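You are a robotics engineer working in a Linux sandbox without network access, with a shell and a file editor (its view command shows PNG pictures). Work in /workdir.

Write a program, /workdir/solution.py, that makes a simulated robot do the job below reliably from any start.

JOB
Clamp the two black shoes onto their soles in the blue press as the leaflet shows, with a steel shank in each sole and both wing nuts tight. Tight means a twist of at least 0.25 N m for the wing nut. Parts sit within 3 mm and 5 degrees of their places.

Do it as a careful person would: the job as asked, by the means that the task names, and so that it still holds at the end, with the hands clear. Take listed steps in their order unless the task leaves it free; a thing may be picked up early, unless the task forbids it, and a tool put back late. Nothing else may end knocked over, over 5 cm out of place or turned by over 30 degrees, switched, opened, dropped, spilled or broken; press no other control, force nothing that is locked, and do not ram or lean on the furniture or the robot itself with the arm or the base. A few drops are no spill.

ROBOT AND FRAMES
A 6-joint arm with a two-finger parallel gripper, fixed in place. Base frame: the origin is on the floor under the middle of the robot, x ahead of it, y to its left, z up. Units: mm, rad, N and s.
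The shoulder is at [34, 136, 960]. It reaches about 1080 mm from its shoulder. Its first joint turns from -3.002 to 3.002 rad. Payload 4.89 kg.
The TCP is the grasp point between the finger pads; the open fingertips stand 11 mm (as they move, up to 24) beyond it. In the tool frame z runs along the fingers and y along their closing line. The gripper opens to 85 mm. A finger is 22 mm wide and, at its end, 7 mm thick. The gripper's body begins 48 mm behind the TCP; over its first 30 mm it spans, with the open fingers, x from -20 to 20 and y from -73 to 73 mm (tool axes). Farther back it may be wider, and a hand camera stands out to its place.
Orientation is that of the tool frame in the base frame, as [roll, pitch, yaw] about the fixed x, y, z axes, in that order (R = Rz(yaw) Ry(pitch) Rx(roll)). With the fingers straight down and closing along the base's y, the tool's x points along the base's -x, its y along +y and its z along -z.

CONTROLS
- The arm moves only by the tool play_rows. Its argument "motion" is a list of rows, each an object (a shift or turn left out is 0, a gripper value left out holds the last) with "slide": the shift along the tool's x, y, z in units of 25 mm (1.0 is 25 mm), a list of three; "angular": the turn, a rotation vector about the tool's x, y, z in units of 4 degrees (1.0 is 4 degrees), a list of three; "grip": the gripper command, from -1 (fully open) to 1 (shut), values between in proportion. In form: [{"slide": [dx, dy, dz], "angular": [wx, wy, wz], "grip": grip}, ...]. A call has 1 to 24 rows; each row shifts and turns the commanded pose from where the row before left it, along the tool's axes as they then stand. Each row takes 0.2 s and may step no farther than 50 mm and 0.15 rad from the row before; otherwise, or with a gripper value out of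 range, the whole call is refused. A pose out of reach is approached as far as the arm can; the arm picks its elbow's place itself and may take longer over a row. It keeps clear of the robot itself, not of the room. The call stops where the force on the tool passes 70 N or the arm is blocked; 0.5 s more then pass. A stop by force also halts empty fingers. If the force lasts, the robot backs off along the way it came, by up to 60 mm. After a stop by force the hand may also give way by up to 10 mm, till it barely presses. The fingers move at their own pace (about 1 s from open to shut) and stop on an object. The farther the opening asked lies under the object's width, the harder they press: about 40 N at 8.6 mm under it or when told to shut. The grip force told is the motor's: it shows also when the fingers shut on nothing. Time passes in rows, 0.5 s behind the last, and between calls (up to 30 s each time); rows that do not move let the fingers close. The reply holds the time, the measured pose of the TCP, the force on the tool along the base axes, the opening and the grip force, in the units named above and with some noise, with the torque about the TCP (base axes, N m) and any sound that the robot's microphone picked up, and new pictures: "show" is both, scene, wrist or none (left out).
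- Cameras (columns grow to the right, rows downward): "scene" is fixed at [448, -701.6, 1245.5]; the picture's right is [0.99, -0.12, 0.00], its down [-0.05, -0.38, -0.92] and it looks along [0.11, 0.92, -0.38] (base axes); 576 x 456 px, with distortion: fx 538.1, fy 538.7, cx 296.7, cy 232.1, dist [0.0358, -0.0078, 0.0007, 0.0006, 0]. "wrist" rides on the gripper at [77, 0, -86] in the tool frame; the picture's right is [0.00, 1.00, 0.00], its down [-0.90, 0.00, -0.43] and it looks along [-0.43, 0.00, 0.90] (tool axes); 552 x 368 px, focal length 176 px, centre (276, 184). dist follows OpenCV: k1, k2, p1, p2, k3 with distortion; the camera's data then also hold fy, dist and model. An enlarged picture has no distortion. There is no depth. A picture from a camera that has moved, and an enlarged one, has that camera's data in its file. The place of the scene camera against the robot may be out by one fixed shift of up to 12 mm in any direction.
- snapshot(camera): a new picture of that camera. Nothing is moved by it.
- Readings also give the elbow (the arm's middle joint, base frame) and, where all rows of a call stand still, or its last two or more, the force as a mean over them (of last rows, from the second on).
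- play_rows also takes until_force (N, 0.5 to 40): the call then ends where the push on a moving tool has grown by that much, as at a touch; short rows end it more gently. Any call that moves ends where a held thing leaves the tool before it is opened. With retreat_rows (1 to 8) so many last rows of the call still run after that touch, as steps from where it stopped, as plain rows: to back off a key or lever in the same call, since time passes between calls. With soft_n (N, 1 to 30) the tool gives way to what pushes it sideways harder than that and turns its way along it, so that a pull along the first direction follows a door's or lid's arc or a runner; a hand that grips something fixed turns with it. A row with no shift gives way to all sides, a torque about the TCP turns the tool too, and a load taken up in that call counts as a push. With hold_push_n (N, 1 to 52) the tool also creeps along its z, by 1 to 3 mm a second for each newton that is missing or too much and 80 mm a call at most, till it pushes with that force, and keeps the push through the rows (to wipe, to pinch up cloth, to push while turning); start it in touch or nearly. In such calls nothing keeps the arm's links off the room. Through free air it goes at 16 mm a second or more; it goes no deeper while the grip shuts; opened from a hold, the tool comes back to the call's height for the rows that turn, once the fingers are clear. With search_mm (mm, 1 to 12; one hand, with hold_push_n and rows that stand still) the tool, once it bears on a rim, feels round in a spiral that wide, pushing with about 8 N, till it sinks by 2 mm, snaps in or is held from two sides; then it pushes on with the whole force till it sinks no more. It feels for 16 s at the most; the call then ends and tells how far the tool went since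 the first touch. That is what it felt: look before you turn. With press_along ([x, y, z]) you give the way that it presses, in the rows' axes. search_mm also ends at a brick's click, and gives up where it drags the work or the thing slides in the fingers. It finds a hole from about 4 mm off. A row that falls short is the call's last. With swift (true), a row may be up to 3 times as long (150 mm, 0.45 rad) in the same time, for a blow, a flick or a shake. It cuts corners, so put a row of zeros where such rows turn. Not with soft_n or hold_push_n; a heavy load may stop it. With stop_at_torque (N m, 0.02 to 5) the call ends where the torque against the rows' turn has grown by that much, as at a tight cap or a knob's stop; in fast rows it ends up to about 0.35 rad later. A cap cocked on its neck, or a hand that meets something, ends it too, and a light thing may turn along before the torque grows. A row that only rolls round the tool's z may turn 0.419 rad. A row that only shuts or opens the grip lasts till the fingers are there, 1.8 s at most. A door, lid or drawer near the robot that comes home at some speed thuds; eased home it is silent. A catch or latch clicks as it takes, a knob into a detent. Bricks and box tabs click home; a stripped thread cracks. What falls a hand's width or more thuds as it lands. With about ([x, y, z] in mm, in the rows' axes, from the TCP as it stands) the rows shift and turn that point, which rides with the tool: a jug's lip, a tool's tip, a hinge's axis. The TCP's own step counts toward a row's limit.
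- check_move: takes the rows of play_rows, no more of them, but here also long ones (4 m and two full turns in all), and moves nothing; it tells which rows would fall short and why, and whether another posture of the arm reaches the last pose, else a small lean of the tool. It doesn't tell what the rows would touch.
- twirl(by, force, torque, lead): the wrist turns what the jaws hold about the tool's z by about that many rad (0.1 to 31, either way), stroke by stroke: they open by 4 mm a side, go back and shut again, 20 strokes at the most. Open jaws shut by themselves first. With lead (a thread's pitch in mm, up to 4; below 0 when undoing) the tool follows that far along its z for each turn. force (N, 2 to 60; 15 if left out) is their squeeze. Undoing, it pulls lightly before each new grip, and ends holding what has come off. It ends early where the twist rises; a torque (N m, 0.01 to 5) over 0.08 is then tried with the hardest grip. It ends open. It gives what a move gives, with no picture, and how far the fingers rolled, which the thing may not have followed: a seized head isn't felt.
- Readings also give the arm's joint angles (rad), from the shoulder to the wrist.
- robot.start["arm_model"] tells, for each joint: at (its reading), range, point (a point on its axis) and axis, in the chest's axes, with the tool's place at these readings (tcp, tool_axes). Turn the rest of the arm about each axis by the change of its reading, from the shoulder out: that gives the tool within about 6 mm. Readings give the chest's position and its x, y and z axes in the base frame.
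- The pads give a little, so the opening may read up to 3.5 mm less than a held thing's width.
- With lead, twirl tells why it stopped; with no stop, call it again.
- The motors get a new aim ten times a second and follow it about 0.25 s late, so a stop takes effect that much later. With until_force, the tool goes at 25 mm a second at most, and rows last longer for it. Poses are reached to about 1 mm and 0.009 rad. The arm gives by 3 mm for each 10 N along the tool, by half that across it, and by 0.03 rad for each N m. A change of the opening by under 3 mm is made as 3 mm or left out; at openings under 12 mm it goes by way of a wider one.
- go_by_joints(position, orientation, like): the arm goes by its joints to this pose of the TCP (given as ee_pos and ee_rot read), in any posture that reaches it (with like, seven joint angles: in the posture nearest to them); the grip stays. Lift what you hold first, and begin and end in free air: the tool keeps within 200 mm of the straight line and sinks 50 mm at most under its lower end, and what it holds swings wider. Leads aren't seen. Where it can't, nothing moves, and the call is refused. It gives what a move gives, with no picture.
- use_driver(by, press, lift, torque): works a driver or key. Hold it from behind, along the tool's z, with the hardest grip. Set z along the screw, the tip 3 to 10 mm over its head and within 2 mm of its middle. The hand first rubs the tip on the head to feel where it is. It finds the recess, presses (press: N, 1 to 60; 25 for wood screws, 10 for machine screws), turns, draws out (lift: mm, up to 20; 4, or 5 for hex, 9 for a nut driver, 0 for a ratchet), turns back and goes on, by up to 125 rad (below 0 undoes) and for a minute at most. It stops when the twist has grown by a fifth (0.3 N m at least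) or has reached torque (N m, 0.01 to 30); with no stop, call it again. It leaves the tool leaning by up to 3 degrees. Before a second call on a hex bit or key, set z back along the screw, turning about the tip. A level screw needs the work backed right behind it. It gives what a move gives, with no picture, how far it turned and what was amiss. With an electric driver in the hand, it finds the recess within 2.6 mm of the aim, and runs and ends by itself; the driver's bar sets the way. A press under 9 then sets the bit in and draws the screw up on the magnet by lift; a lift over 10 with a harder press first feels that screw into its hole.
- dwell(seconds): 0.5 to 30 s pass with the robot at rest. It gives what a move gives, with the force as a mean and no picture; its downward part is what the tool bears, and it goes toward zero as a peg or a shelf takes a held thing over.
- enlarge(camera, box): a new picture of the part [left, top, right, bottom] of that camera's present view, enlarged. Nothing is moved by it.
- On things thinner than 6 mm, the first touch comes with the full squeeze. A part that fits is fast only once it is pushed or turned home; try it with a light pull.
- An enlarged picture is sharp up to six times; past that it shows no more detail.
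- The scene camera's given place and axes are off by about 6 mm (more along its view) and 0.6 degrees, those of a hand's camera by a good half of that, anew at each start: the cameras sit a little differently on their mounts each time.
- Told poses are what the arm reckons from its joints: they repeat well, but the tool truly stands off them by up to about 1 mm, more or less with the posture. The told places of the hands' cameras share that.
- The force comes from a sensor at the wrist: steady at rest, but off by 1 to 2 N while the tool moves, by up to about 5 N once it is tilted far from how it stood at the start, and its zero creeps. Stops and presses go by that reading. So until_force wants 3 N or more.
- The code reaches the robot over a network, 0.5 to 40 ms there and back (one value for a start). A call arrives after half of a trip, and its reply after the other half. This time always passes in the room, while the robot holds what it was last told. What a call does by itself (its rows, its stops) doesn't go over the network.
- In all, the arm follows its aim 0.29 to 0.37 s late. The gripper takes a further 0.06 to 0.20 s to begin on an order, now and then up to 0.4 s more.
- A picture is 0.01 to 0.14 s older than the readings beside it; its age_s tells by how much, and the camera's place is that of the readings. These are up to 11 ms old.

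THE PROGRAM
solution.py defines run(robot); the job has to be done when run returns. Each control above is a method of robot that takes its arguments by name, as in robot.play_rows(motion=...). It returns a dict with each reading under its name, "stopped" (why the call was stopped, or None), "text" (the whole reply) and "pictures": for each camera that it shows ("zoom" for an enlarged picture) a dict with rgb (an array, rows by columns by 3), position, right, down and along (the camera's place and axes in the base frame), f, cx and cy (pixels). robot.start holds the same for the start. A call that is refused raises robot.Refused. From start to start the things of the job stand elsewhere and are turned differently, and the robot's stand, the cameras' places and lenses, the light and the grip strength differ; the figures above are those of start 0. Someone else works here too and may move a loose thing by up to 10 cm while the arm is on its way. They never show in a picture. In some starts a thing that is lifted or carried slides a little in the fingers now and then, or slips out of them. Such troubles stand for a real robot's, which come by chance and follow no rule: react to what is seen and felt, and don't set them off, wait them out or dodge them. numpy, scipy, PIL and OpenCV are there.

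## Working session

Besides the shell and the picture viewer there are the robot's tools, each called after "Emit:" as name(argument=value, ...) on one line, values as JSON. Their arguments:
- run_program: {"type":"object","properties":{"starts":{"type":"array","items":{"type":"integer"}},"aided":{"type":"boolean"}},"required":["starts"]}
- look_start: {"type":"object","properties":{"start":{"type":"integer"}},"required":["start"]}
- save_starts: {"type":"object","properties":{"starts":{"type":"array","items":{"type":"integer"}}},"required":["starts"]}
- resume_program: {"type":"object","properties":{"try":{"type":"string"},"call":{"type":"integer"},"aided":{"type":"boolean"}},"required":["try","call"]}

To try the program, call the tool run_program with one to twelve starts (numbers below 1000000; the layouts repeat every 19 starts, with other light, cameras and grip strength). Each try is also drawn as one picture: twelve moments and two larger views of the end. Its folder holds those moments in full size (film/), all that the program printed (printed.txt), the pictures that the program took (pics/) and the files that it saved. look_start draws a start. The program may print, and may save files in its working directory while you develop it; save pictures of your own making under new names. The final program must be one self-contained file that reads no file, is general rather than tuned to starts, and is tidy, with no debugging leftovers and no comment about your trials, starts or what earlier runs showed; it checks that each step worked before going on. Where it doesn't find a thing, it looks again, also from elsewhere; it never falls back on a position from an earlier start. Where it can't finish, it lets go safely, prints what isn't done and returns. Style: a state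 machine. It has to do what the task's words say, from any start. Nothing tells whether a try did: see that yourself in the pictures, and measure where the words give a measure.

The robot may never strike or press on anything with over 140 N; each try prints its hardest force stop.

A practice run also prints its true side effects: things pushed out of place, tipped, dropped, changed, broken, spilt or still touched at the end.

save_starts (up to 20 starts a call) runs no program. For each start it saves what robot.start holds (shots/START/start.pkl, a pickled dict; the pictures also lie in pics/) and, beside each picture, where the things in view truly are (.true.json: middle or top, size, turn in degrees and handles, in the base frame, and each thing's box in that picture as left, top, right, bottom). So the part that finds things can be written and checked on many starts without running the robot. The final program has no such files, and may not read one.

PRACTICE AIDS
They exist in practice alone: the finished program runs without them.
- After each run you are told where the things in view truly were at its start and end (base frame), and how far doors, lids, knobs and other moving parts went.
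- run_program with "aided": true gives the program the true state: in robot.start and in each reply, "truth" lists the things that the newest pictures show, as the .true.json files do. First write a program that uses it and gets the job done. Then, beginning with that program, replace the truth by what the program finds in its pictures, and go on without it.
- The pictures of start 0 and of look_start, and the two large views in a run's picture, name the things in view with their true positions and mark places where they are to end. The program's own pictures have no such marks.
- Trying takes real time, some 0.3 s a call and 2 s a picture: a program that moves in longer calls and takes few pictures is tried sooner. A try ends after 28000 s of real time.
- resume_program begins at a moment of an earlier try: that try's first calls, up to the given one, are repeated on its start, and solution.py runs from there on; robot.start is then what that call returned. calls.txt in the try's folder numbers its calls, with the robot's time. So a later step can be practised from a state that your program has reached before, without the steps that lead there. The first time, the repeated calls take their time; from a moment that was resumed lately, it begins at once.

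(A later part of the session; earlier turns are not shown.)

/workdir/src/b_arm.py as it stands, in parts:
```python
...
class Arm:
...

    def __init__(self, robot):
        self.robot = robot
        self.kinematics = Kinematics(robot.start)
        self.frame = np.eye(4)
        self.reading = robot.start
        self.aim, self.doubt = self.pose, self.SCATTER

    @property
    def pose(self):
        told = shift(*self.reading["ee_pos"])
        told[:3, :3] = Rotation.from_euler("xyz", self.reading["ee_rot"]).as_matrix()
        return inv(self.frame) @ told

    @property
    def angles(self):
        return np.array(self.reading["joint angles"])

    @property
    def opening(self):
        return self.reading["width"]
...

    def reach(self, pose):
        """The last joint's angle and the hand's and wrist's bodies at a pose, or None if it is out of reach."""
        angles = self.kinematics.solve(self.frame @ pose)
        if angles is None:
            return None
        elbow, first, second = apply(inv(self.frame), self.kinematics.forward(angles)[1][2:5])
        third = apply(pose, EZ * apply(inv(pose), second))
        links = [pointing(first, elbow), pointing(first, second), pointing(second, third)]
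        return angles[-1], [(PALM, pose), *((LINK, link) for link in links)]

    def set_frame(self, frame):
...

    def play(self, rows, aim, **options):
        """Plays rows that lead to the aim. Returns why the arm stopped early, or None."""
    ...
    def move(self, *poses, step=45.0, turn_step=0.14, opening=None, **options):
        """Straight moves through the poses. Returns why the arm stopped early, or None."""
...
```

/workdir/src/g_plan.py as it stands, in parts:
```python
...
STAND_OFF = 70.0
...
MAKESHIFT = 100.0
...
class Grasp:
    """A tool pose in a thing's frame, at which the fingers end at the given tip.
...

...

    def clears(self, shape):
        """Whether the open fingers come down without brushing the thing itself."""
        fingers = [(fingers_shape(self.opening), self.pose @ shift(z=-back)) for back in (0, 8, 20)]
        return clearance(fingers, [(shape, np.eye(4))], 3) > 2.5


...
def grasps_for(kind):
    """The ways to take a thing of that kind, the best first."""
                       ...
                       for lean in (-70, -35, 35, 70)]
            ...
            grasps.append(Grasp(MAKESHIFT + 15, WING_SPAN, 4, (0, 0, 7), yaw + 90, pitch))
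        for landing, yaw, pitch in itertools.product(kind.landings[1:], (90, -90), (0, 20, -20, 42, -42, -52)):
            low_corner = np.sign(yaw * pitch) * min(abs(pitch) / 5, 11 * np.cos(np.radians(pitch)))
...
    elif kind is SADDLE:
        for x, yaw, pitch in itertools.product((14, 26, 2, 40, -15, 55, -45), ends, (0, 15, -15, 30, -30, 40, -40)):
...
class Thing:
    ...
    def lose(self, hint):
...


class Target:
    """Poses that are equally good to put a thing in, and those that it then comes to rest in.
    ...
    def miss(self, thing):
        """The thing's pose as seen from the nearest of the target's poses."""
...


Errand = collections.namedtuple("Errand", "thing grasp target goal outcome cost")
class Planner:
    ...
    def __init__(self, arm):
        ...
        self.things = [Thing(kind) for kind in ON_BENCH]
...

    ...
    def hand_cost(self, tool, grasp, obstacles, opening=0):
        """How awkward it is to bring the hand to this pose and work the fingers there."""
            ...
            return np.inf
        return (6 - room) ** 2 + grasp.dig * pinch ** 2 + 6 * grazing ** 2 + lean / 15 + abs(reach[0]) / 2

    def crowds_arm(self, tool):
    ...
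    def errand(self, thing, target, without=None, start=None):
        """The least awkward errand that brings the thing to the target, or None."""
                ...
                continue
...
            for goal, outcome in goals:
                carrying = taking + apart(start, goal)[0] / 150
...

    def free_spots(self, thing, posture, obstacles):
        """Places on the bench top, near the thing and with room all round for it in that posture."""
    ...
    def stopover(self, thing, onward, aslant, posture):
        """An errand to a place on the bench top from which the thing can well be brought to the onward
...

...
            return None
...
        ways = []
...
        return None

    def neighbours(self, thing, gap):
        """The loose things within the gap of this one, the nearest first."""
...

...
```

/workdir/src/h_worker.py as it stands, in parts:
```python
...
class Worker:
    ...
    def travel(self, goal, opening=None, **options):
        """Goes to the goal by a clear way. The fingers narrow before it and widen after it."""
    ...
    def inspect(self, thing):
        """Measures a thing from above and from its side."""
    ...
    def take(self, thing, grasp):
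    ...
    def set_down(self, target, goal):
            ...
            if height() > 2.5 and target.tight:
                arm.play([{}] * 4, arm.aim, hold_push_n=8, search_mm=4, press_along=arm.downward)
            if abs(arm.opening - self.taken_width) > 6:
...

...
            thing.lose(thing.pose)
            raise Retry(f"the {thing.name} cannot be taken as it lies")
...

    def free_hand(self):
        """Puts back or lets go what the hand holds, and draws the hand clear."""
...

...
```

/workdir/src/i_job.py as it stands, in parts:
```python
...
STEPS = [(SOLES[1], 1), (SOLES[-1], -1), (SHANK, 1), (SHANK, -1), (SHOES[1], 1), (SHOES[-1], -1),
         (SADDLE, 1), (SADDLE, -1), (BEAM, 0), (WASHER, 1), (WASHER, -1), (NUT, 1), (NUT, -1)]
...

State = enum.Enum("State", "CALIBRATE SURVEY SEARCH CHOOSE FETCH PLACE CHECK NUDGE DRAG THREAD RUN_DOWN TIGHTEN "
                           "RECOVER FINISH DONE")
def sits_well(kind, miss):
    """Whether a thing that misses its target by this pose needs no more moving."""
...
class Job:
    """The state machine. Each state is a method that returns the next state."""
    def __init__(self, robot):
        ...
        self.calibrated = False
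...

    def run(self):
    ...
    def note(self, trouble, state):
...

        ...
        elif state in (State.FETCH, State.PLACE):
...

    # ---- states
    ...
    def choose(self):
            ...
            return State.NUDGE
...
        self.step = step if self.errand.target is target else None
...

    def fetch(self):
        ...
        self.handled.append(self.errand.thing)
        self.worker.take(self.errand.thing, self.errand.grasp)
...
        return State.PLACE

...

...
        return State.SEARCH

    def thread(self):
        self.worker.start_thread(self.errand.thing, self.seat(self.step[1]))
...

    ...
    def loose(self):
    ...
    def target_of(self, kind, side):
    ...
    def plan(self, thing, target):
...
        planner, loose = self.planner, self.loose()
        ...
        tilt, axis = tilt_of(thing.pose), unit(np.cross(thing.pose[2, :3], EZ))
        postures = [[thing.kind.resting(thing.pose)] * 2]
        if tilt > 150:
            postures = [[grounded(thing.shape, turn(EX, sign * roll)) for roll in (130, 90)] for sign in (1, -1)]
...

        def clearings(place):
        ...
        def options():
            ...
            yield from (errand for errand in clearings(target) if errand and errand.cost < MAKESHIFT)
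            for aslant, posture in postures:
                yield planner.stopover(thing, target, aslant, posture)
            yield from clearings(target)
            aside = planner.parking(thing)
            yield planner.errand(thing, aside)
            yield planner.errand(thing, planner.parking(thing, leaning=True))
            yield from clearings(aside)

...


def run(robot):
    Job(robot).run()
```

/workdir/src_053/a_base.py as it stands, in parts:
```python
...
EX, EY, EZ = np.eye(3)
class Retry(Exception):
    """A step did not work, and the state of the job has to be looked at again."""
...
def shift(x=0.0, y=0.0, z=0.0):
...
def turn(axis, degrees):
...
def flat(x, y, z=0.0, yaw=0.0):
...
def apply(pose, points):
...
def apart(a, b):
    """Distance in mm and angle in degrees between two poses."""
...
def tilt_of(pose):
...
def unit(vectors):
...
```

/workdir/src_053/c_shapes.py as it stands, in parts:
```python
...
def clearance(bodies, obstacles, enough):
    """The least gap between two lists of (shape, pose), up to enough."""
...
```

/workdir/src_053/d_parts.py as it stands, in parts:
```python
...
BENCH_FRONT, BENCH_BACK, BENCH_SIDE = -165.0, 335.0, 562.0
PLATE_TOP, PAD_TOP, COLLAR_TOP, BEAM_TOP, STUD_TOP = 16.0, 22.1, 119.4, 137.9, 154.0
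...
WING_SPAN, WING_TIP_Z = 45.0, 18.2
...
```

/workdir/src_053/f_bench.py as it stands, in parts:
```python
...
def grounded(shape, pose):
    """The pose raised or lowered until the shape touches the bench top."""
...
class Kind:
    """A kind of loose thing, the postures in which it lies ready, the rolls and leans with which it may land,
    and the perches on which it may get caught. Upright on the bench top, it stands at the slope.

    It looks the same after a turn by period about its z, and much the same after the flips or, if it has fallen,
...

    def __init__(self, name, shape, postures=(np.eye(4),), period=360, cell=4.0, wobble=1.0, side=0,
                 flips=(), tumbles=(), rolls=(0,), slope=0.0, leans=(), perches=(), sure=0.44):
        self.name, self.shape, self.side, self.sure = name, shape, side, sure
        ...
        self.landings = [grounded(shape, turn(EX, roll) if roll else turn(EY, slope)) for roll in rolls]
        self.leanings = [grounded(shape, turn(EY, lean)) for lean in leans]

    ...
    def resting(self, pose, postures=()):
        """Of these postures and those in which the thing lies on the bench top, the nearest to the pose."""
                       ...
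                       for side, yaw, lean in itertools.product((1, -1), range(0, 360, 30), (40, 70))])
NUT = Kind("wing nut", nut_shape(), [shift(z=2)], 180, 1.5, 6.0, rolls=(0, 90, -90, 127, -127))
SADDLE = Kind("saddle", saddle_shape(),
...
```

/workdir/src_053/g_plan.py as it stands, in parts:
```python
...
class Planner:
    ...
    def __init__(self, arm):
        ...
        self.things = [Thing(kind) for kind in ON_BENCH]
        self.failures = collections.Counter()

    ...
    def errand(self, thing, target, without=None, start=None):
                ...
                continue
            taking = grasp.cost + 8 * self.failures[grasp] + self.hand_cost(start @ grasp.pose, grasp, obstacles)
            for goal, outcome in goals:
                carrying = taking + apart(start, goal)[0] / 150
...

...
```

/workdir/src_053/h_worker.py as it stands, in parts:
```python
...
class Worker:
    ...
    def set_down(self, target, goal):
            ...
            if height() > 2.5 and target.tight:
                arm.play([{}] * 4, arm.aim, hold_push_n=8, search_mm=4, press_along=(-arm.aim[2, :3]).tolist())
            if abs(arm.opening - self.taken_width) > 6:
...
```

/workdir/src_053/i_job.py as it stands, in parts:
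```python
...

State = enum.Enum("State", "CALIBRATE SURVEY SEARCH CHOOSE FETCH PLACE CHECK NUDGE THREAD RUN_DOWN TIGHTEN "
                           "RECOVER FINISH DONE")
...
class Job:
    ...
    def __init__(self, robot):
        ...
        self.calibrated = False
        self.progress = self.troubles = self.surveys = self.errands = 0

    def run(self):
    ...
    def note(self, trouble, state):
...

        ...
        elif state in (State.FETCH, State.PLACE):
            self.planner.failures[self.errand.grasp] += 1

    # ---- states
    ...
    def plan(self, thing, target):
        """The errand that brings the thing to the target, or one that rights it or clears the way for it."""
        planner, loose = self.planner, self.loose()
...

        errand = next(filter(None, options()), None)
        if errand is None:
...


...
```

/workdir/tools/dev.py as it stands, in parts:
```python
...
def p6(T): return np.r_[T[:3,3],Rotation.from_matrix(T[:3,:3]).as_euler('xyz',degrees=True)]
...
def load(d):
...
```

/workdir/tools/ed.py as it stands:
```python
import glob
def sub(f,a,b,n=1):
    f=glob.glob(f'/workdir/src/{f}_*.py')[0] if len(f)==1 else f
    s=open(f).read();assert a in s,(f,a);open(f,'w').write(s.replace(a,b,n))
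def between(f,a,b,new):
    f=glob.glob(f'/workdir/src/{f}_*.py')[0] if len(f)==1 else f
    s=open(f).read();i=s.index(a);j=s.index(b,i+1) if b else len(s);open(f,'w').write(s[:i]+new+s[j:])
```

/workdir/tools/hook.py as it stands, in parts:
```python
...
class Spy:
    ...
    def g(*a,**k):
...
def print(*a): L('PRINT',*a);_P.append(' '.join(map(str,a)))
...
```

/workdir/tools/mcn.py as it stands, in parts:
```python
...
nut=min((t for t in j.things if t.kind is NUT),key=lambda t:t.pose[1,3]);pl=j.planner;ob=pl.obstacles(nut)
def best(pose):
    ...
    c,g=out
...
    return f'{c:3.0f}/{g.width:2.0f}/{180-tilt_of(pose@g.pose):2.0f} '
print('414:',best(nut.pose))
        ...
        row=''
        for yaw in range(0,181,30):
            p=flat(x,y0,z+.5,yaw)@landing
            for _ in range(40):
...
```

```bash
cd /workdir && export OMP_NUM_THREADS=1 && diff -rq src src_053; python3 - <<'E'
exec(open('tools/ed.py').read())
sub('g','''        for landing, yaw, pitch in itertools.product(kind.landings[1:], (90, -90), (0, 20, -20, 42, -42, -52)):
            low_corner = np.sign(yaw * pitch) * min(abs(pitch) / 5, 11 * np.cos(np.radians(pitch)))
            tip = apply(landing, WING_TIP_Z * EZ) * EY + [0, low_corner, 1.5]
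            grasps.append(Grasp(MAKESHIFT + 20, WING_SPAN, 4, tip, yaw, pitch, landing, dig=1))
''','''        for landing, yaw, pitch in itertools.product(kind.landings[1:], (90, -90), (0, 20, -20, 42, -42, -52)):
            low_corner = np.sign(yaw * pitch) * min(abs(pitch) / 5, 11 * np.cos(np.radians(pitch)))
            for aside in (0,) if pitch else (0, 9.5, -9.5):
                tip = apply(landing, WING_TIP_Z * EZ) * EY + [0, low_corner + aside, 1.5]
                grasps.append(Grasp(MAKESHIFT + 20 + 3 * abs(aside), WING_SPAN, 4, tip, yaw, pitch, landing, dig=1))
''')
sub('g','''    def clears(self, shape):''','''    def resembles(self, other):
        return abs(self.opening - other.opening) < 3 and sum(apart(self.pose, other.pose)) < 3

    def clears(self, shape):''')
sub('g','self.failures = collections.Counter()','self.failures = []')
sub('g','''            taking = grasp.cost + 8 * self.failures[grasp] + self.hand_cost(start @ grasp.pose, grasp, obstacles)
''','''            doubt = 8 * sum(map(grasp.resembles, self.failures))
            taking = grasp.cost + doubt + self.hand_cost(start @ grasp.pose, grasp, obstacles)
''')
sub('g','''    def neighbours(self, thing, gap):''','''    def dragging(self, thing):
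        """A pose of the shut fingers on top of a low-lying thing, and a shift that draws it into the open, or None."""
        obstacles, points = self.obstacles(thing), apply(thing.pose, thing.shape.points)
        if points[:, 2].min() > PAD_TOP + 1.5 or thing.name == "sole":
            return None
        top = max(points, key=lambda point: point[2] - 0.1 * np.linalg.norm(point - points.mean(axis=0)))
        touches = [Grasp(0, 0, 0, top + np.sign(pitch) * 9 * turn(EZ, yaw)[:3, 0], yaw, pitch)
                   for yaw, pitch in itertools.product(range(0, 360, 30), (0, 20, -20, 40, -40))]
        touches = [(touch.cost + self.hand_cost(touch.pose, touch, obstacles), touch) for touch in touches]
        touches = sorted((pair for pair in touches if pair[0] < np.inf), key=lambda pair: pair[0])
        ways = []
        for length, heading in itertools.product((35, 70, 140), range(0, 360, 30)):
            steps = np.linspace(0, length * turn(EZ, heading)[:3, 0], length // 7 + 1)[1:]
            gaps = [clearance([(thing.shape, shift(*step + 2 * EZ) @ thing.pose)], obstacles, 25) for step in steps]
            if min(gaps) > -1 and points[:, 0].min() + steps[-1, 0] > BENCH_FRONT + 5:
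                ways.append((length / 12 - gaps[-1], steps[::-2]))
        for (_, steps), (_, touch) in itertools.product(sorted(ways, key=lambda way: way[0]), touches):
            if all(self.hand_cost(shift(*step) @ touch.pose, touch, obstacles) < np.inf for step in steps):
                return touch.pose, steps[0]
        return None

    def neighbours(self, thing, gap):''')
sub('h','''    def free_hand(self):''','''    def drag(self, thing):
        """Draws a thing that cannot be taken as it lies into the open, with the shut fingers pressed on it."""
        self.inspect(thing)
        arm, stroke = self.arm, self.planner.dragging(thing)
        if stroke is None:
            thing.lose(thing.pose)
            raise Retry(f"the {thing.name} cannot be taken as it lies")
        touch, way = stroke
        self.travel(touch @ shift(z=-STAND_OFF), 0)
        self.move(touch @ shift(z=-10), step=5, until_force=6)
        thing.lose(shift(*way) @ thing.pose)
        if arm.move(touch @ shift(z=6), step=2, until_force=4):
            arm.move(arm.aim, arm.aim, shift(*way) @ arm.aim, step=7, hold_push_n=6, press_along=arm.downward)
        self.move(arm.aim @ shift(z=-STAND_OFF), step=10)

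    def free_hand(self):''')
sub('h','press_along=(-arm.aim[2, :3]).tolist())','press_along=arm.downward)')
sub('b','''    def reach(self, pose):''','''    @property
    def downward(self):
        return (-self.aim[2, :3]).tolist()

    def reach(self, pose):''')
sub('i','''CHECK NUDGE THREAD RUN_DOWN TIGHTEN "''','''CHECK NUDGE DRAG THREAD RUN_DOWN TIGHTEN "''')
sub('i','''        self.progress = self.troubles = self.surveys = self.errands = 0
''','''        self.progress = self.troubles = self.surveys = self.errands = self.misses = 0
''')
sub('i','''            self.planner.failures[self.errand.grasp] += 1
''','''            self.planner.failures.append(self.errand.grasp)
        self.misses += state is State.FETCH and self.errand.target.makeshift
''')
sub('i','''        self.errand = self.plan(thing, target)
        self.step = step if self.errand.target is target else None
        return State.FETCH
''','''        self.errand = self.plan(thing, target) or Errand(thing, None, target, None, None, 0)
        self.step = step if self.errand.target is target else None
        stuck = self.errand.grasp is None or self.errand.target.makeshift and self.misses > 1
        return State.DRAG if stuck else State.FETCH
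''')
sub('i','''        self.worker.take(self.errand.thing, self.errand.grasp)
''','''        self.worker.take(self.errand.thing, self.errand.grasp)
        self.misses = 0
''')
sub('i','''    def thread(self):''','''    def drag(self):
        self.misses = 0
        self.worker.drag(self.errand.thing)
        return State.SEARCH

    def thread(self):''')
between('i','''        errand = next(filter(None, options()), None)''','''

def run(robot)''','''        return next(filter(None, options()), None)
''')
sub('i','''"""The errand that brings the thing to the target, or one that rights it or clears the way for it."""''','''"""The errand that brings the thing to the target, one that rights it or clears the way for it, or None."""''')
E
awk 'length>120' src/*.py
python3 - <<'E'
s=open('tools/mcn.py').read()
s=s.replace("    return '   ---    ' if g is None else","    if g is None:\n        nut.pose=pose;t=time.time();d=pl.dragging(nut)\n        return '   ---    ' if d is None else f'D{d[1][0]:.0f},{d[1][1]:.0f}/{180-tilt_of(d[0]):.0f} '\n    return")
s=s.replace("range(0,360,30):\n            p=","range(0,181,30):\n            p=")
open('tools/mcn.py','w').write(s)
E
time python3 tools/mcn.py
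```

```text
414: 161/45/ 1 
beside plate
   0 123/45/26 133/ 4/ 0   1/19/ 0  13/19/ 0   1/19/ 0 197/41/22 123/45/26 
  90 121/45/ 0 161/45/ 0 D-18,-30/0 D-18,-30/0 201/43/22 192/43/ 0 148/45/ 5 
 127 121/45/ 0 176/45/ 0 D-18,-30/0 D-18,-30/0 201/42/22 192/42/ 0 158/45/ 0 
by stud
   0 129/45/48 D-0,-35/40 116/19/26 116/ 4/26 116/19/26 D-0,-35/40 129/45/48 
  90 129/45/42 175/45/52 D-0,-35/40 D-18,-30/40 D-0,-35/40 218/43/22 D-0,-35/40 
 127 128/45/42 D-0,-35/40 D-0,-35/40 D-0,-35/40 D-0,-35/40 221/42/22 D-0,-35/40 
front
   0 105/19/26 105/19/26 118/ 4/26 122/45/26 118/ 4/26 105/19/14 105/19/26 
  90    ---    200/43/22 196/43/22 201/45/22 196/43/22 201/43/22    ---    
 127    ---    207/42/22 196/42/22 204/45/22 196/42/22 208/42/22    ---    
on strip
   0 129/45/48 123/45/26 198/41/22 107/19/26 107/19/26 114/19/26 129/45/48 
  90 129/45/42 134/45/42 202/43/22 D-0,-70/20 D-0,-70/20 D-0,-70/20 D-0,-70/40 
 127 129/45/42 149/45/20 198/42/22 209/42/22 D-0,-70/20 D-0,-70/20 138/45/52 
real	1m55.272s
user	1m55.037s
sys	0m0.076s
```

```bash
cd /workdir && export OMP_NUM_THREADS=1 && python3 - <<'E'
exec(open('tools/ed.py').read())
sub('g','''points[:, 0].min() + steps[-1, 0] > BENCH_FRONT + 5:''','''steps[-1, 0] > min(-1, BENCH_FRONT + 15 - points[:, 0].min()):''')
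E
cp v/resume414.pkl resume.pkl; bash tools/mk.sh "$(cat /tmp/rs.txt)
_ways=[None,'stud',None,None]
_c2=Job.choose;_dg=Planner.dragging
def _dragging(p,t):
    w=_ways.pop(0) if _ways else None;r=_dg(p,t)
    if w=='stud':
        pts=apply(t.pose,t.shape.points);top=pts[pts[:,2].argmax()]
        r=Grasp(0,0,0,top+9*EY,90,40).pose,np.r_[np.array([-15,-157])-t.pose[:2,3],0]
    L('DRAGPLAN',p6(t.pose),r and tp6(r[0]),r and r[1]);return r
Planner.dragging=_dragging
def _ch2(j):
    if _ways:
        t=min((t for t in j.loose() if t.kind is NUT),key=lambda t:t.pose[1,3]*(1 if len(_ways)>1 else -1));j.errand=Errand(t,None,None,None,None,0);return State.DRAG
    return State.FINISH
Job.choose=_ch2"
```

```text
UNDEFINED _rng _hover
UNDEFINED _rng _travel
UNDEFINED _rng callsmoke ok
```

Emit:
resume_program(try="053_start414", call=496, aided=true)

```text
start 414: the program ran to its end; ended at 1034 s after 114 calls; force stops 0; side effects: none; picture: runs/056_start414/film.png
truly, at the start (base frame, mm): left gum cup sole middle [363.0, 642.0, 746.0], turned 45.0 degrees; left black shoe without sole middle [322.0, 744.0, 777.0], turned 44.0 degrees; press saddle middle [294.0, 834.0, 777.0], turned 45.0 degrees; steel shank middle [138.0, 630.0, 759.0], turned -42.0 degrees; press washer middle [200.0, 573.0, 759.0], turned -42.0 degrees; right gum cup sole middle [744.0, 288.0, 746.0], turned 45.0 degrees; right black shoe without sole middle [815.0, 213.0, 777.0], turned 45.0 degrees; press saddle middle [978.0, 197.0, 756.0], turned -139.0 degrees; steel shank middle [587.0, 211.0, 759.0], turned -47.0 degrees; press washer middle [644.0, 150.0, 759.0], turned -47.0 degrees; press beam middle [384.0, 545.0, 749.0], turned 45.0 degrees; wing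 nut middle [736.0, 301.0, 758.0], turned 129.0 degrees; right hardware board middle [632.0, 163.0, 752.0], turned -47.0 degrees
truly, at the end (base frame, mm): left gum cup sole middle [478.0, 458.0, 768.0], turned 44.0 degrees; left black shoe without sole middle [478.0, 458.0, 806.0], turned 45.0 degrees; press saddle middle [476.0, 459.0, 828.0], turned 45.0 degrees; press washer middle [417.0, 493.0, 879.0], turned -81.0 degrees; right gum cup sole middle [546.0, 390.0, 768.0], turned 46.0 degrees; right black shoe without sole middle [547.0, 390.0, 806.0], turned 46.0 degrees; press saddle middle [547.0, 388.0, 828.0], turned 45.0 degrees; press washer middle [581.0, 329.0, 879.0], turned -20.0 degrees; press beam middle [498.0, 411.0, 868.0], turned -45.0 degrees; wing nut middle [187.0, 738.0, 751.0], turned -167.0 degrees; wing nut middle [680.0, 348.0, 750.0], turned -145.0 degrees; left saddle rest middle [295.0, 834.0, 766.0], turned 45.0 degrees; left hardware board middle [186.0, 585.0, 752.0], turned -42.0 degrees; leaflet middle [673.0, 585.0, 873.0], turned -45.0 degrees
truly, parts that move: heel end flap of the upper turns from 110 (shut) to 0 (open) degrees: -0 at the start, -0 to -0 on the way, -0 at the end; far heel flap of the upper turns from 110 (shut) to 0 (open) degrees: -0 at the start, -0 to -0 on the way, -0 at the end
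1 Not done: the left wing nut is not in place; the right wing nut is not in place; the left wing nut i
```

```bash
cd /workdir; grep -E "DRAG|PRINT|SOUGHT|NEWPOS|until_force|hold_push" runs/056_start414/log.txt | cut -c1-230 | head -60
```

```text
  0 == DRAG cpu 0 
  6 DRAGPLAN 76.4 -154.1 15.3 127.0 -0.0 179.1 75.8 -147.8 47.9 0.0 -0.0 30.0 [-17.5 -30.3   0. ]
  9    play {'until_force': 6} 76.1 -148.1 57.5 -0.1 -0.0 30.1 w 0.0 ff 32.7 F [0.4 0.3 1. ] M [-0.06, 0.06, 0.01] 
 10    play {'until_force': 4} 76.1 -148.4 46.5 -0.1 -0.0 30.1 w 0.0 ff 31.2 F [ 0.6 -0.3  2.2] M [0.02, 0.06, -0.01] stopped in row 8: dF as much as was asked; the commanded pose now lies on the row's line, 
 11    play {'hold_push_n': 6, 'press_along': [1.0655532888873853e-05, 0.0016064949418155108, 0.9999987095293981]} 58.2 -178.3 41.9 -0.1 -0.1 30.0 w 0.0 ff 32.7 F [ 0.2 -0.1  1.3] M [0.01, 0.01, -0.01] 
 28 SOUGHT wing nut [  59 -184   15] true ([74, -151, 10], 90) found 90 | err [-0.4 -0.3 -0.3] 0.0 
 28 == DRAG cpu 26 
 34 DRAGPLAN 71.8 -162.1 9.9 89.5 18.9 173.8 73.5 -158.5 46.2 0.0 -40.0 90.0 [-86.8   5.1   0. ]
 37    play {'until_force': 6} 73.4 -164.6 53.5 0.2 -40.1 89.9 w 0.0 ff 33.2 F [ 0.5 -1.3  3.3] M [-0.18, 0.01, 0.01] 
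 38    play {'until_force': 4} 73.5 -154.9 41.3 0.2 -40.1 89.9 w 0.0 ff 32.9 F [ 0.2 -0.9  4.3] M [-0.17, 0.03, 0.03] 
 55 SOUGHT wing nut [ -15 -157   10] true ([74, -151, 10], 90) found 89 | err [-0.4 -0.2 -0.3] 0.1 
 55 == DRAG cpu 51 
 61 DRAGPLAN 72.1 -161.9 10.4 -89.7 -20.8 -5.7 73.2 -153.3 45.2 0.0 -0.0 30.0 [-17.5 -30.3   0. ]
 64    play {'until_force': 6} 74.5 -153.3 55.2 0.1 -0.1 29.9 w 0.0 ff 33.3 F [ 1.1 -0.1  1.6] M [0.02, 0.15, 0.02] 
 65    play {'until_force': 4} 74.4 -153.0 43.4 0.2 -0.0 29.9 w 0.0 ff 32.9 F [ 0.3 -0.1  1.2] M [0.03, 0.01, -0.01] stopped in row 8: dF as much as was asked; the commanded pose now lies on the row's line, 
 66   NEWPOS wing nut [  63.6 -172.4   10.3] 168 84
 66    play {'hold_push_n': 6, 'press_along': [1.0697011006104127e-05, -0.0035788359355944906, 0.9999935958889536]} 56.8 -183.9 43.7 0.2 -0.4 30.0 w 0.0 ff 33.1 F [0.4 2.5 7.8] M [0.13, -0.06, 0.01] 
 83 SOUGHT wing nut [  55 -192   10] true ([64, -172, 10], 90) found 89 | err [-0.2  0.5 -0.3] 0.2 
 83 == DRAG cpu 77 
 84   NEWPOS left hardware board [-117.5  345.1   12.3] -87 0
 84   NEWPOS left saddle rest [135.6 444.2  26.3] 0 0
 89 DRAGPLAN -28.0 453.8 0.8 -0.0 -0.0 158.1 -39.9 458.6 46.3 0.0 -0.0 30.0 [30.3 17.5  0. ]
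 92    play {'until_force': 6} -39.7 458.6 56.6 -0.1 -0.1 29.9 w 0.0 ff 29.6 F [ 0.6 -0.1  1.4] M [0.02, 0.08, -0.01] 
 93    play {'until_force': 4} -39.6 458.6 46.1 -0.1 -0.1 29.9 w 0.0 ff 29.7 F [ 0.8 -0.4  2.3] M [0.06, 0.11, -0.01] stopped in row 8: dF as much as was asked; the commanded pose now lies on the row's line, 
 94   NEWPOS wing nut [ -8.7 452.6  11.3] 148 0
 94    play {'hold_push_n': 6, 'press_along': [0.00201069565597388, 0.0016064596936382683, 0.9999966881896319]} -9.2 475.7 42.9 -0.1 -0.1 29.9 w 0.0 ff 29.9 F [ 0.3 -0.6  0.7] M [0.06, 0.01, -0.01] 
111 SOUGHT wing nut [  2 471   1] true ([-9, 453, 11], 0) found 1 | err [ 0.2  0.4 -0.3] 0.2 
114 PRINT Not done: the left wing nut is not in place; the right wing nut is not in place; the left wing nut is not tight; the right wing nut is not tight
```

```bash
cd /workdir && export OMP_NUM_THREADS=1 && python3 - <<'E'
exec(open('tools/ed.py').read())
sub('h','''        if arm.move(touch @ shift(z=6), step=2, until_force=4):
            arm.move(arm.aim, arm.aim, shift(*way) @ arm.aim, step=7, hold_push_n=6, press_along=arm.downward)
''','''        arm.move(touch @ shift(z=5), step=2, until_force=4)
        arm.play([{}] * 5, arm.aim, hold_push_n=6, press_along=arm.downward)
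        arm.move(shift(*way) @ arm.aim, step=4, hold_push_n=6, press_along=arm.downward)
''')
E
cp v/resume414.pkl resume.pkl; bash tools/mk.sh "$(cat /tmp/rs.txt)
Job.thread=lambda j:State.FINISH
STEPS.remove((NUT,1))"
```

```text
UNDEFINED _rng _hover
UNDEFINED _rng _travel
UNDEFINED _rng callsmoke ok
```

Emit:
resume_program(try="053_start414", call=496, aided=true)

```text
start 414: the program ran to its end; ended at 1749 s after 474 calls; force stops 0; side effects: none; picture: runs/057_start414/film.png
truly, at the start (base frame, mm): left gum cup sole middle [363.0, 642.0, 746.0], turned 45.0 degrees; left black shoe without sole middle [322.0, 744.0, 777.0], turned 44.0 degrees; press saddle middle [294.0, 834.0, 777.0], turned 45.0 degrees; steel shank middle [138.0, 630.0, 759.0], turned -42.0 degrees; press washer middle [200.0, 573.0, 759.0], turned -42.0 degrees; right gum cup sole middle [744.0, 288.0, 746.0], turned 45.0 degrees; right black shoe without sole middle [815.0, 213.0, 777.0], turned 45.0 degrees; press saddle middle [978.0, 197.0, 756.0], turned -139.0 degrees; steel shank middle [587.0, 211.0, 759.0], turned -47.0 degrees; press washer middle [644.0, 150.0, 759.0], turned -47.0 degrees; press beam middle [384.0, 545.0, 749.0], turned 45.0 degrees; wing nut middle [736.0, 301.0, 758.0], turned 129.0 degrees; right hardware board middle [632.0, 163.0, 752.0], turned -47.0 degrees
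truly, at the end (base frame, mm): left gum cup sole middle [478.0, 458.0, 768.0], turned 44.0 degrees; left black shoe without sole middle [478.0, 458.0, 806.0], turned 45.0 degrees; press saddle middle [476.0, 459.0, 828.0], turned 45.0 degrees; press washer middle [417.0, 493.0, 879.0], turned -81.0 degrees; right gum cup sole middle [546.0, 390.0, 768.0], turned 46.0 degrees; right black shoe without sole middle [547.0, 390.0, 806.0], turned 46.0 degrees; press saddle middle [547.0, 388.0, 828.0], turned 45.0 degrees; press washer middle [581.0, 329.0, 879.0], turned -20.0 degrees; press beam middle [498.0, 411.0, 868.0], turned -45.0 degrees; wing nut middle [172.0, 726.0, 751.0], turned -157.0 degrees; wing nut middle [731.0, 246.0, 748.0], turned 135.0 degrees; leaflet middle [673.0, 585.0, 873.0], turned -45.0 degrees; right hardware board middle [632.0, 163.0, 752.0], turned -47.0 degrees; right saddle rest middle [852.0, 130.0, 766.0], turned 45.0 degrees
truly, parts that move: heel end flap of the upper turns from 110 (shut) to 0 (open) degrees: -0 at the start, -0 to -0 on the way, -0 at the end; far heel flap of the upper turns from 110 (shut) to 0 (open) degrees: -0 at the start, -0 to -0 on the way, -0 at the end; near heel flap of the upper turns from 110 (shut) to 0 (open) degrees: -0 at the start, -0 to -0 on the way, -0 at the end
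7 Not done: the right wing nut is not in place; the left wing nut is not tight; the right wing nut is
```

```bash
cd /workdir; grep -E "DRAG|PRINT|SOUGHT|NEWPOS|TAKE|PLACE|THREAD" $(ls -d runs/*_start414 | tail -1)/log.txt | cut -c1-170 | head -60
```

```text
  0 TAKE wing nut 76.3 -155.1 14.7 125.7 -0.3 179.6 tool 76.3 -150.2 23.2 0.3 -1.3 89.6 w 45.0 cpu 16
 14 == PLACE cpu 16 40.0 -220.0 15.1 127.0 0.0 90.0 tool 45.0 -220.0 23.5 0.0 -0.0 -0.0
 16 PRINT PLACE: the wing nut has slipped out of the fingers
 34 SOUGHT wing nut [  40 -220   41] true ([48, -219, 8], 126) found 126 | err [0.3 0.4 0. ] 0.4 
 40 TAKE wing nut 39.4 -218.7 15.3 127.0 -0.0 89.3 tool 54.0 -218.9 23.6 0.0 -0.0 -0.7 w 45.0 cpu 57
 54 == PLACE cpu 58 100.0 -280.0 15.1 127.0 0.0 90.0 tool 114.5 -280.0 23.5 0.0 -0.0 -0.0
 65 TAKE wing nut 100.2 -280.1 15.1 127.0 -0.0 89.9 tool 114.7 -280.1 23.4 0.0 -0.0 -0.1 w 45.0 cpu 73
 79 == PLACE cpu 73 20.0 -280.0 15.1 127.0 0.0 90.0 tool 34.5 -280.0 23.5 0.0 -0.0 -0.0
 90 TAKE wing nut 19.3 -280.0 14.4 127.0 -0.0 90.5 tool 33.8 -279.9 22.7 0.0 -0.0 0.5 w 45.0 cpu 88
104 == PLACE cpu 89 20.0 -200.0 15.1 127.0 0.0 90.0 tool 34.5 -200.0 23.5 0.0 -0.0 -0.0
115 TAKE wing nut 19.3 -200.2 14.7 127.0 -0.0 90.4 tool 33.8 -200.1 23.1 0.0 -0.0 0.4 w 45.0 cpu 103
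129 == PLACE cpu 104 20.0 -280.0 15.1 127.0 0.0 90.0 tool 34.5 -280.0 23.5 0.0 -0.0 -0.0
140 TAKE wing nut 19.9 -280.1 14.7 127.0 -0.0 89.8 tool 34.4 -280.1 23.1 0.0 -0.0 -0.2 w 45.0 cpu 122
154 == PLACE cpu 123 20.0 -200.0 15.1 127.0 0.0 90.0 tool 34.5 -200.0 23.5 0.0 -0.0 -0.0
156 PRINT PLACE: the wing nut has slipped out of the fingers
175 SOUGHT wing nut [  19 -200   40] true ([26, -221, 10], 90) found 89 | err [-0.5  0.9 -0.5] 0.0 
181 TAKE wing nut 14.7 -220.9 9.8 88.8 -19.8 93.6 tool 29.5 -227.5 30.8 20.3 13.0 8.3 w 45.0 cpu 151
192   NEWPOS wing nut [  19.8 -217.7   10.3] 128 87
193 PRINT FETCH: the fingers missed the wing nut
203 PRINT CHECK: the wing nut is not where it should be
206   NEWPOS near heel flap of the upper [ -89.  -620.8   66.3] -45 None
220 SOUGHT wing nut [  15 -221    9] true ([20, -218, 10], 90) found 89 | err [-0.4  0.8 -0.6] 0.3 
220 TAKE wing nut 10.8 -223.1 9.4 88.5 -19.6 126.3 tool 26.7 -220.7 30.4 20.1 12.7 40.9 w 45.0 cpu 183
228 PRINT FETCH: something is in the way to the wing nut
246 SOUGHT wing nut [  10 -223    9] true ([20, -218, 10], 90) found 90 | err [-0.4  0.8 -0.7] 0.1 
252 == DRAG cpu 213 
264   NEWPOS wing nut [  37.5 -222.6    8.3] 119 126
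281 SOUGHT wing nut [  45 -223   10] true ([37, -223, 8], 126) found 125 | err [-0.4  0.7  0.7] -0.3 
281 TAKE wing nut 29.5 -226.0 15.2 125.5 0.1 118.8 tool 42.0 -219.1 24.0 -0.1 -1.5 28.8 w 45.0 cpu 252
295 == PLACE cpu 253 20.0 -300.0 15.1 127.0 0.0 90.0 tool 34.5 -300.0 23.5 0.0 -0.0 -0.0
306 TAKE wing nut 18.9 -299.9 14.6 127.0 -0.0 89.7 tool 33.4 -300.0 23.0 0.0 -0.0 -0.3 w 45.0 cpu 271
320 == PLACE cpu 272 20.0 -220.0 15.1 127.0 0.0 90.0 tool 34.5 -220.0 23.5 0.0 -0.0 -0.0
331 TAKE wing nut 20.2 -220.6 14.6 127.0 -0.0 90.5 tool 34.7 -220.5 22.9 0.0 -0.0 0.5 w 45.0 cpu 291
345 == PLACE cpu 291 80.0 -280.0 15.1 127.0 0.0 90.0 tool 94.5 -280.0 23.5 0.0 -0.0 -0.0
356 TAKE wing nut 79.0 -280.0 15.6 127.0 -0.0 90.8 tool 93.6 -279.9 23.9 0.0 -0.0 0.8 w 45.0 cpu 307
370 == PLACE cpu 308 0.0 -280.0 15.1 127.0 0.0 90.0 tool 14.5 -280.0 23.5 0.0 -0.0 -0.0
381 TAKE wing nut 0.1 -279.4 14.8 127.0 -0.0 90.5 tool 14.6 -279.3 23.1 0.0 -0.0 0.5 w 45.0 cpu 324
395 == PLACE cpu 325 80.0 -280.0 15.1 127.0 0.0 90.0 tool 94.5 -280.0 23.5 0.0 -0.0 -0.0
406 TAKE wing nut 80.6 -280.3 14.4 127.0 0.0 91.0 tool 95.1 -280.1 22.7 -0.0 -0.0 1.0 w 45.0 cpu 341
420 == PLACE cpu 342 0.0 -280.0 15.1 127.0 0.0 90.0 tool 14.5 -280.0 23.5 0.0 -0.0 -0.0
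422 PRINT PLACE: the wing nut has slipped out of the fingers
440 SOUGHT wing nut [  34 -280   54] true ([98, -281, 8], 126) found 126 | err [0.2 0.8 0.6] 0.6 
446 TAKE wing nut 89.8 -279.9 15.1 127.0 0.0 90.3 tool 104.3 -279.8 23.5 -0.0 -0.0 0.3 w 45.0 cpu 386
460 == PLACE cpu 387 20.0 -280.0 15.1 127.0 0.0 90.0 tool 34.5 -280.0 23.5 0.0 -0.0 -0.0
474 PRINT Not done: the right wing nut is not in place; the left wing nut is not tight; the right wing nut is not tight
```

```bash
cd /workdir && export OMP_NUM_THREADS=1; cat > /tmp/a.py <<'E'
exec(open('/workdir/tools/dev.py').read())
v=pickle.load(open('v/resume414.pkl','rb'))[0]
class R: start=v['start']
j=Job(R);j.arm.set_frame(v['frame'])
for t,p in zip(j.things,v['things']): t.pose=p
nut=min((t for t in j.things if t.kind is NUT),key=lambda t:t.pose[1,3]);pl=j.planner;ob=pl.obstacles(nut)
tg=j.target_of(NUT,-1)
print('second',pl.errand(nut,tg,start=flat(20,-280)) is not None)
G=[g for g in grasps_for(NUT) if g.dig]
for x,y,yaw in ((20,-280,90),(20,-280,0),(20,-280,180),(20,-280,270),(20,-280,45),(20,-280,135),(20,-280,225),(20,-280,315),(-60,-220,90),(0,300,90)):
    p=flat(x,y,0,yaw)@NUT.landings[3];print(x,y,yaw,[(round(180-tilt_of(p@g.pose)),round(tilt_of(g.pose)),round(pl.hand_cost(p@g.pose,g,ob),0)) for g in G if tilt_of(p@g.pose)>126 and tilt_of(g.pose)>85 and pl.hand_cost(p@g.pose,g,ob)<np.inf])
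p=flat(20,-280,0,90)@NUT.landings[3];axis=unit(np.cross(p[2,:3],EZ));asl=grounded(NUT.shape,turn(axis,37))
for yaw in range(0,360,45):
    p=flat(20,-280,0,yaw)@asl;print('release',yaw,[(round(180-tilt_of(p@g.pose)),round(tilt_of(g.pose)),round(pl.hand_cost(p@g.pose,g,ob),0)) for g in G if tilt_of(p@g.pose)>126 and pl.hand_cost(p@g.pose,g,ob)<np.inf])
E
python3 /tmp/a.py
```

```text
second True
20 -280 90 []
20 -280 0 [(42, 95, np.float64(9.0)), (42, 95, np.float64(6.0)), (52, 105, np.float64(13.0))]
20 -280 180 []
20 -280 270 [(42, 95, np.float64(4.0)), (42, 95, np.float64(8.0))]
20 -280 45 []
20 -280 135 [(42, 95, np.float64(25.0))]
20 -280 225 [(42, 95, np.float64(8.0))]
20 -280 315 [(42, 95, np.float64(9.0)), (42, 95, np.float64(4.0)), (52, 105, np.float64(11.0))]
-60 -220 90 [(42, 95, np.float64(19.0)), (42, 95, np.float64(18.0))]
0 300 90 []
release 0 [(33, 110, np.float64(24.0)), (33, 110, np.float64(25.0)), (11, 132, np.float64(2.0)), (11, 132, np.float64(1.0)), (1, 142, np.float64(1.0)), (38, 105, np.float64(25.0))]
release 45 [(33, 110, np.float64(2.0)), (11, 132, np.float64(1.0)), (1, 142, np.float64(0.0)), (38, 105, np.float64(3.0))]
release 90 [(53, 90, np.float64(11.0)), (33, 110, np.float64(3.0)), (33, 110, np.float64(3.0)), (11, 132, np.float64(2.0)), (11, 132, np.float64(1.0)), (48, 95, np.float64(16.0)), (48, 95, np.float64(28.0)), (1, 142, np.float64(0.0)), (38, 105, np.float64(3.0)), (53, 90, np.float64(5.0))]
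release 135 [(53, 90, np.float64(7.0)), (33, 110, np.float64(3.0)), (33, 110, np.float64(3.0)), (11, 132, np.float64(2.0)), (11, 132, np.float64(1.0)), (48, 95, np.float64(4.0)), (1, 142, np.float64(1.0)), (38, 105, np.float64(3.0)), (53, 90, np.float64(20.0)), (53, 90, np.float64(4.0))]
release 180 [(53, 90, np.float64(13.0)), (33, 110, np.float64(3.0)), (33, 110, np.float64(4.0)), (11, 132, np.float64(1.0)), (11, 132, np.float64(2.0)), (48, 95, np.float64(11.0)), (48, 95, np.float64(22.0)), (1, 142, np.float64(1.0)), (38, 105, np.float64(8.0)), (53, 90, np.float64(17.0)), (53, 90, np.float64(5.0))]
release 225 [(33, 110, np.float64(2.0)), (11, 132, np.float64(1.0))]
release 270 [(33, 110, np.float64(2.0)), (33, 110, np.float64(4.0)), (11, 132, np.float64(1.0)), (11, 132, np.float64(2.0)), (1, 142, np.float64(1.0)), (38, 105, np.float64(4.0))]
release 315 [(33, 110, np.float64(3.0)), (33, 110, np.float64(3.0)), (11, 132, np.float64(1.0)), (11, 132, np.float64(2.0)), (1, 142, np.float64(1.0))]
```

```bash
cd /workdir && export OMP_NUM_THREADS=1 && python3 - <<'E'
exec(open('tools/ed.py').read())
sub('f','''    """A kind of loose thing, the postures in which it lies ready, the rolls and leans with which it may land,
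    and the perches on which it may get caught. Upright on the bench top, it stands at the slope.
''','''    """A kind of loose thing, the postures in which it lies ready, the rolls, skews and leans with which it may
    land, and the perches on which it may get caught. Upright on the bench top, it stands at the slope.
''')
sub('f','rolls=(0,), slope=0.0, leans=()','rolls=(0,), skews=(), slope=0.0, leans=()')
sub('f','''        self.leanings = [''','''        self.landings += [grounded(shape, skew) for skew in skews]
        self.leanings = [''')
sub('f','''180, 1.5, 6.0, rolls=(0, 90, -90, 127, -127))''','''180, 1.5, 6.0, rolls=(0, 127, -127),
           skews=[turn(EX, roll) @ turn(EZ, twist) for roll in (90, -90) for twist in (20, -20)])''')
sub('g','''        return (6 - room) ** 2 + grasp.dig * pinch ** 2 + 6 * grazing ** 2 + lean / 15 + abs(reach[0]) / 2
''','''        digging = grasp.dig * pinch ** 2 + (200 * tool[2, 1] ** 2 if grasp.dig else 0)
        return (6 - room) ** 2 + digging + 6 * grazing ** 2 + lean / 15 + abs(reach[0]) / 2
''')
sub('i','''        postures = [[thing.kind.resting(thing.pose)] * 2]
''','''        resting = thing.kind.resting(thing.pose)
        postures = [[resting, resting]]
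''')
sub('i','''            yield from clearings(target)
            aside''','''            for aslant, posture in postures:
                if posture is not resting:
                    spots = planner.free_spots(thing, posture, planner.obstacles(thing))[:8]
                    righted = Target([spot @ aslant for spot in spots], makeshift=True)
                    yield planner.stopover(thing, righted, resting, resting)
            yield from clearings(target)
            aside''')
E
awk 'length>120' src/*.py
cat > /tmp/a.py <<'E'
exec(open('/workdir/tools/dev.py').read())
v=pickle.load(open('v/resume414.pkl','rb'))[0]
class R: start=v['start']
j=Job(R);j.arm.set_frame(v['frame'])
for t,p in zip(j.things,v['things']): t.pose=p
for st in STEPS[:11]: j.placed[st]=[t for t in j.loose() if t.kind is st[0] and sits_well(t.kind,j.target_of(*st).miss(t))][0]
nut=min((t for t in j.things if t.kind is NUT),key=lambda t:t.pose[1,3]);tg=j.target_of(NUT,-1)
for p in (nut.pose,flat(20,-220,0,93)@NUT.landings[3],flat(20,250,0,60)@NUT.landings[4],flat(90,200,0,100)@NUT.landings[1]):
    nut.pose=p;print('start',p6(p))
    for _ in range(4):
        t=time.time();e=j.plan(nut,tg)
        if e is None: print('  none');break
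        print('  take',p6(nut.pose@e.grasp.pose@turn(EY,180)).round(),'put',p6(e.goal@e.grasp.pose@turn(EY,180)).round(),'->',p6(e.outcome).round(),round(e.cost),round(time.time()-t),flush=True);nut.pose=e.outcome
        if e.target is tg: break
E
python3 /tmp/a.py
```

```text
start [  76.27 -155.06   14.73  125.67   -0.25  179.59]
  take [  76. -150.   23.    0.   -1.   90.] put [  60. -205.   23.    0.   -0.  -90.] -> [  60. -200.   15.  127.    0.    0.] 161 27
  take [  60. -221.   25.    0.  -42.   90.] put [  60. -210.   27.    0.   48.  -90.] -> [  60. -200.    0.    0.    0.  180.] 133 6
  take [  60. -200.   25.    0.    0.   22.] put [ -20. -116.  174.    0.   -0.  135.] -> [ -20. -116.  149.    0.    0.  -68.] 3 0
start [  20.   -220.     10.55   90.    -20.     93.  ]
  take [  38. -219.   23.    0.   -0. -177.] put [  20. -219.   29.    0.   53. -110.] -> [  20. -220.    0.    0.    0.  180.] 125 6
  take [  20. -220.   25.   -0.   -0.  -23.] put [ -20. -116.  174.    0.   -0.   90.] -> [ -20. -116.  149.    0.    0.  -68.] 2 0
start [ 20.   250.    10.55  90.    20.    60.  ]
  take [ 39. 239.  26.  -0.  20. -30.] put [ 20. 239.  33.   0. -33. -70.] -> [ 20. 240.   0.   0.   0.   0.] 127 6
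  take [ 20. 240.  25.  -0.   0. -22.] put [ -20. -116.  174.    0.   -0.   90.] -> [ -20. -116.  149.    0.    0.  112.] 4 0
start [ 90.  200.   15.1 127.    0.  100. ]
  take [101. 202.  26.   0. -20.  10.] put [ 60. 211.  26.   0. -20.  90.] -> [ 60. 200.  15. 127.   0. 180.] 138 24
  take [ 60. 221.  25.   0. -42. -90.] put [ 60. 210.  27.   0.  48.  90.] -> [ 60. 200.   0.   0.   0.   0.] 133 13
  take [ 60. 200.  25.  -0.   0. -22.] put [ -20. -116.  174.    0.   -0.   90.] -> [ -20. -116.  149.    0.    0.  112.] 4 0
```

```bash
cd /workdir && export OMP_NUM_THREADS=1; cp v/resume414.pkl resume.pkl; bash tools/mk.sh "$(cat /tmp/rs.txt)
DRILL+=[(12,3)]"
```

```text
UNDEFINED _rng _hover
UNDEFINED _rng _travel
UNDEFINED _rng callsmoke ok
```

Emit:
resume_program(try="053_start414", call=496, aided=true)

```text
start 414: the program ran to its end; ended at 1735 s after 394 calls; force stops 0; side effects: none; picture: runs/058_start414/film.png
truly, at the start (base frame, mm): left gum cup sole middle [363.0, 642.0, 746.0], turned 45.0 degrees; left black shoe without sole middle [322.0, 744.0, 777.0], turned 44.0 degrees; press saddle middle [294.0, 834.0, 777.0], turned 45.0 degrees; steel shank middle [138.0, 630.0, 759.0], turned -42.0 degrees; press washer middle [200.0, 573.0, 759.0], turned -42.0 degrees; right gum cup sole middle [744.0, 288.0, 746.0], turned 45.0 degrees; right black shoe without sole middle [815.0, 213.0, 777.0], turned 45.0 degrees; press saddle middle [978.0, 197.0, 756.0], turned -139.0 degrees; steel shank middle [587.0, 211.0, 759.0], turned -47.0 degrees; press washer middle [644.0, 150.0, 759.0], turned -47.0 degrees; press beam middle [384.0, 545.0, 749.0], turned 45.0 degrees; wing nut middle [736.0, 301.0, 758.0],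 turned 129.0 degrees; right hardware board middle [632.0, 163.0, 752.0], turned -47.0 degrees
truly, at the end (base frame, mm): left gum cup sole middle [478.0, 458.0, 768.0], turned 44.0 degrees; left black shoe without sole middle [478.0, 458.0, 806.0], turned 45.0 degrees; press saddle middle [476.0, 459.0, 828.0], turned 45.0 degrees; press washer middle [417.0, 493.0, 879.0], turned -81.0 degrees; right gum cup sole middle [546.0, 390.0, 768.0], turned 46.0 degrees; right black shoe without sole middle [547.0, 390.0, 806.0], turned 46.0 degrees; press saddle middle [547.0, 388.0, 828.0], turned 45.0 degrees; press washer middle [581.0, 329.0, 879.0], turned -20.0 degrees; press beam middle [498.0, 411.0, 868.0], turned -45.0 degrees; wing nut middle [172.0, 726.0, 751.0], turned -157.0 degrees; wing nut middle [671.0, 300.0, 751.0], turned -87.0 degrees; leaflet middle [673.0, 585.0, 873.0], turned -45.0 degrees; right hardware board middle [632.0, 163.0, 752.0], turned -47.0 degrees
truly, parts that move: heel end flap of the upper turns from 110 (shut) to 0 (open) degrees: -0 at the start, -0 to -0 on the way, -0 at the end; far heel flap of the upper turns from 110 (shut) to 0 (open) degrees: -0 at the start, -0 to -0 on the way, -0 at the end; near heel flap of the upper turns from 110 (shut) to 0 (open) degrees: -0 at the start, -0 to -0 on the way, -0 at the end
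12 Not done: the right wing nut is not in place; the left wing nut is not in place; the left wing nut i
```

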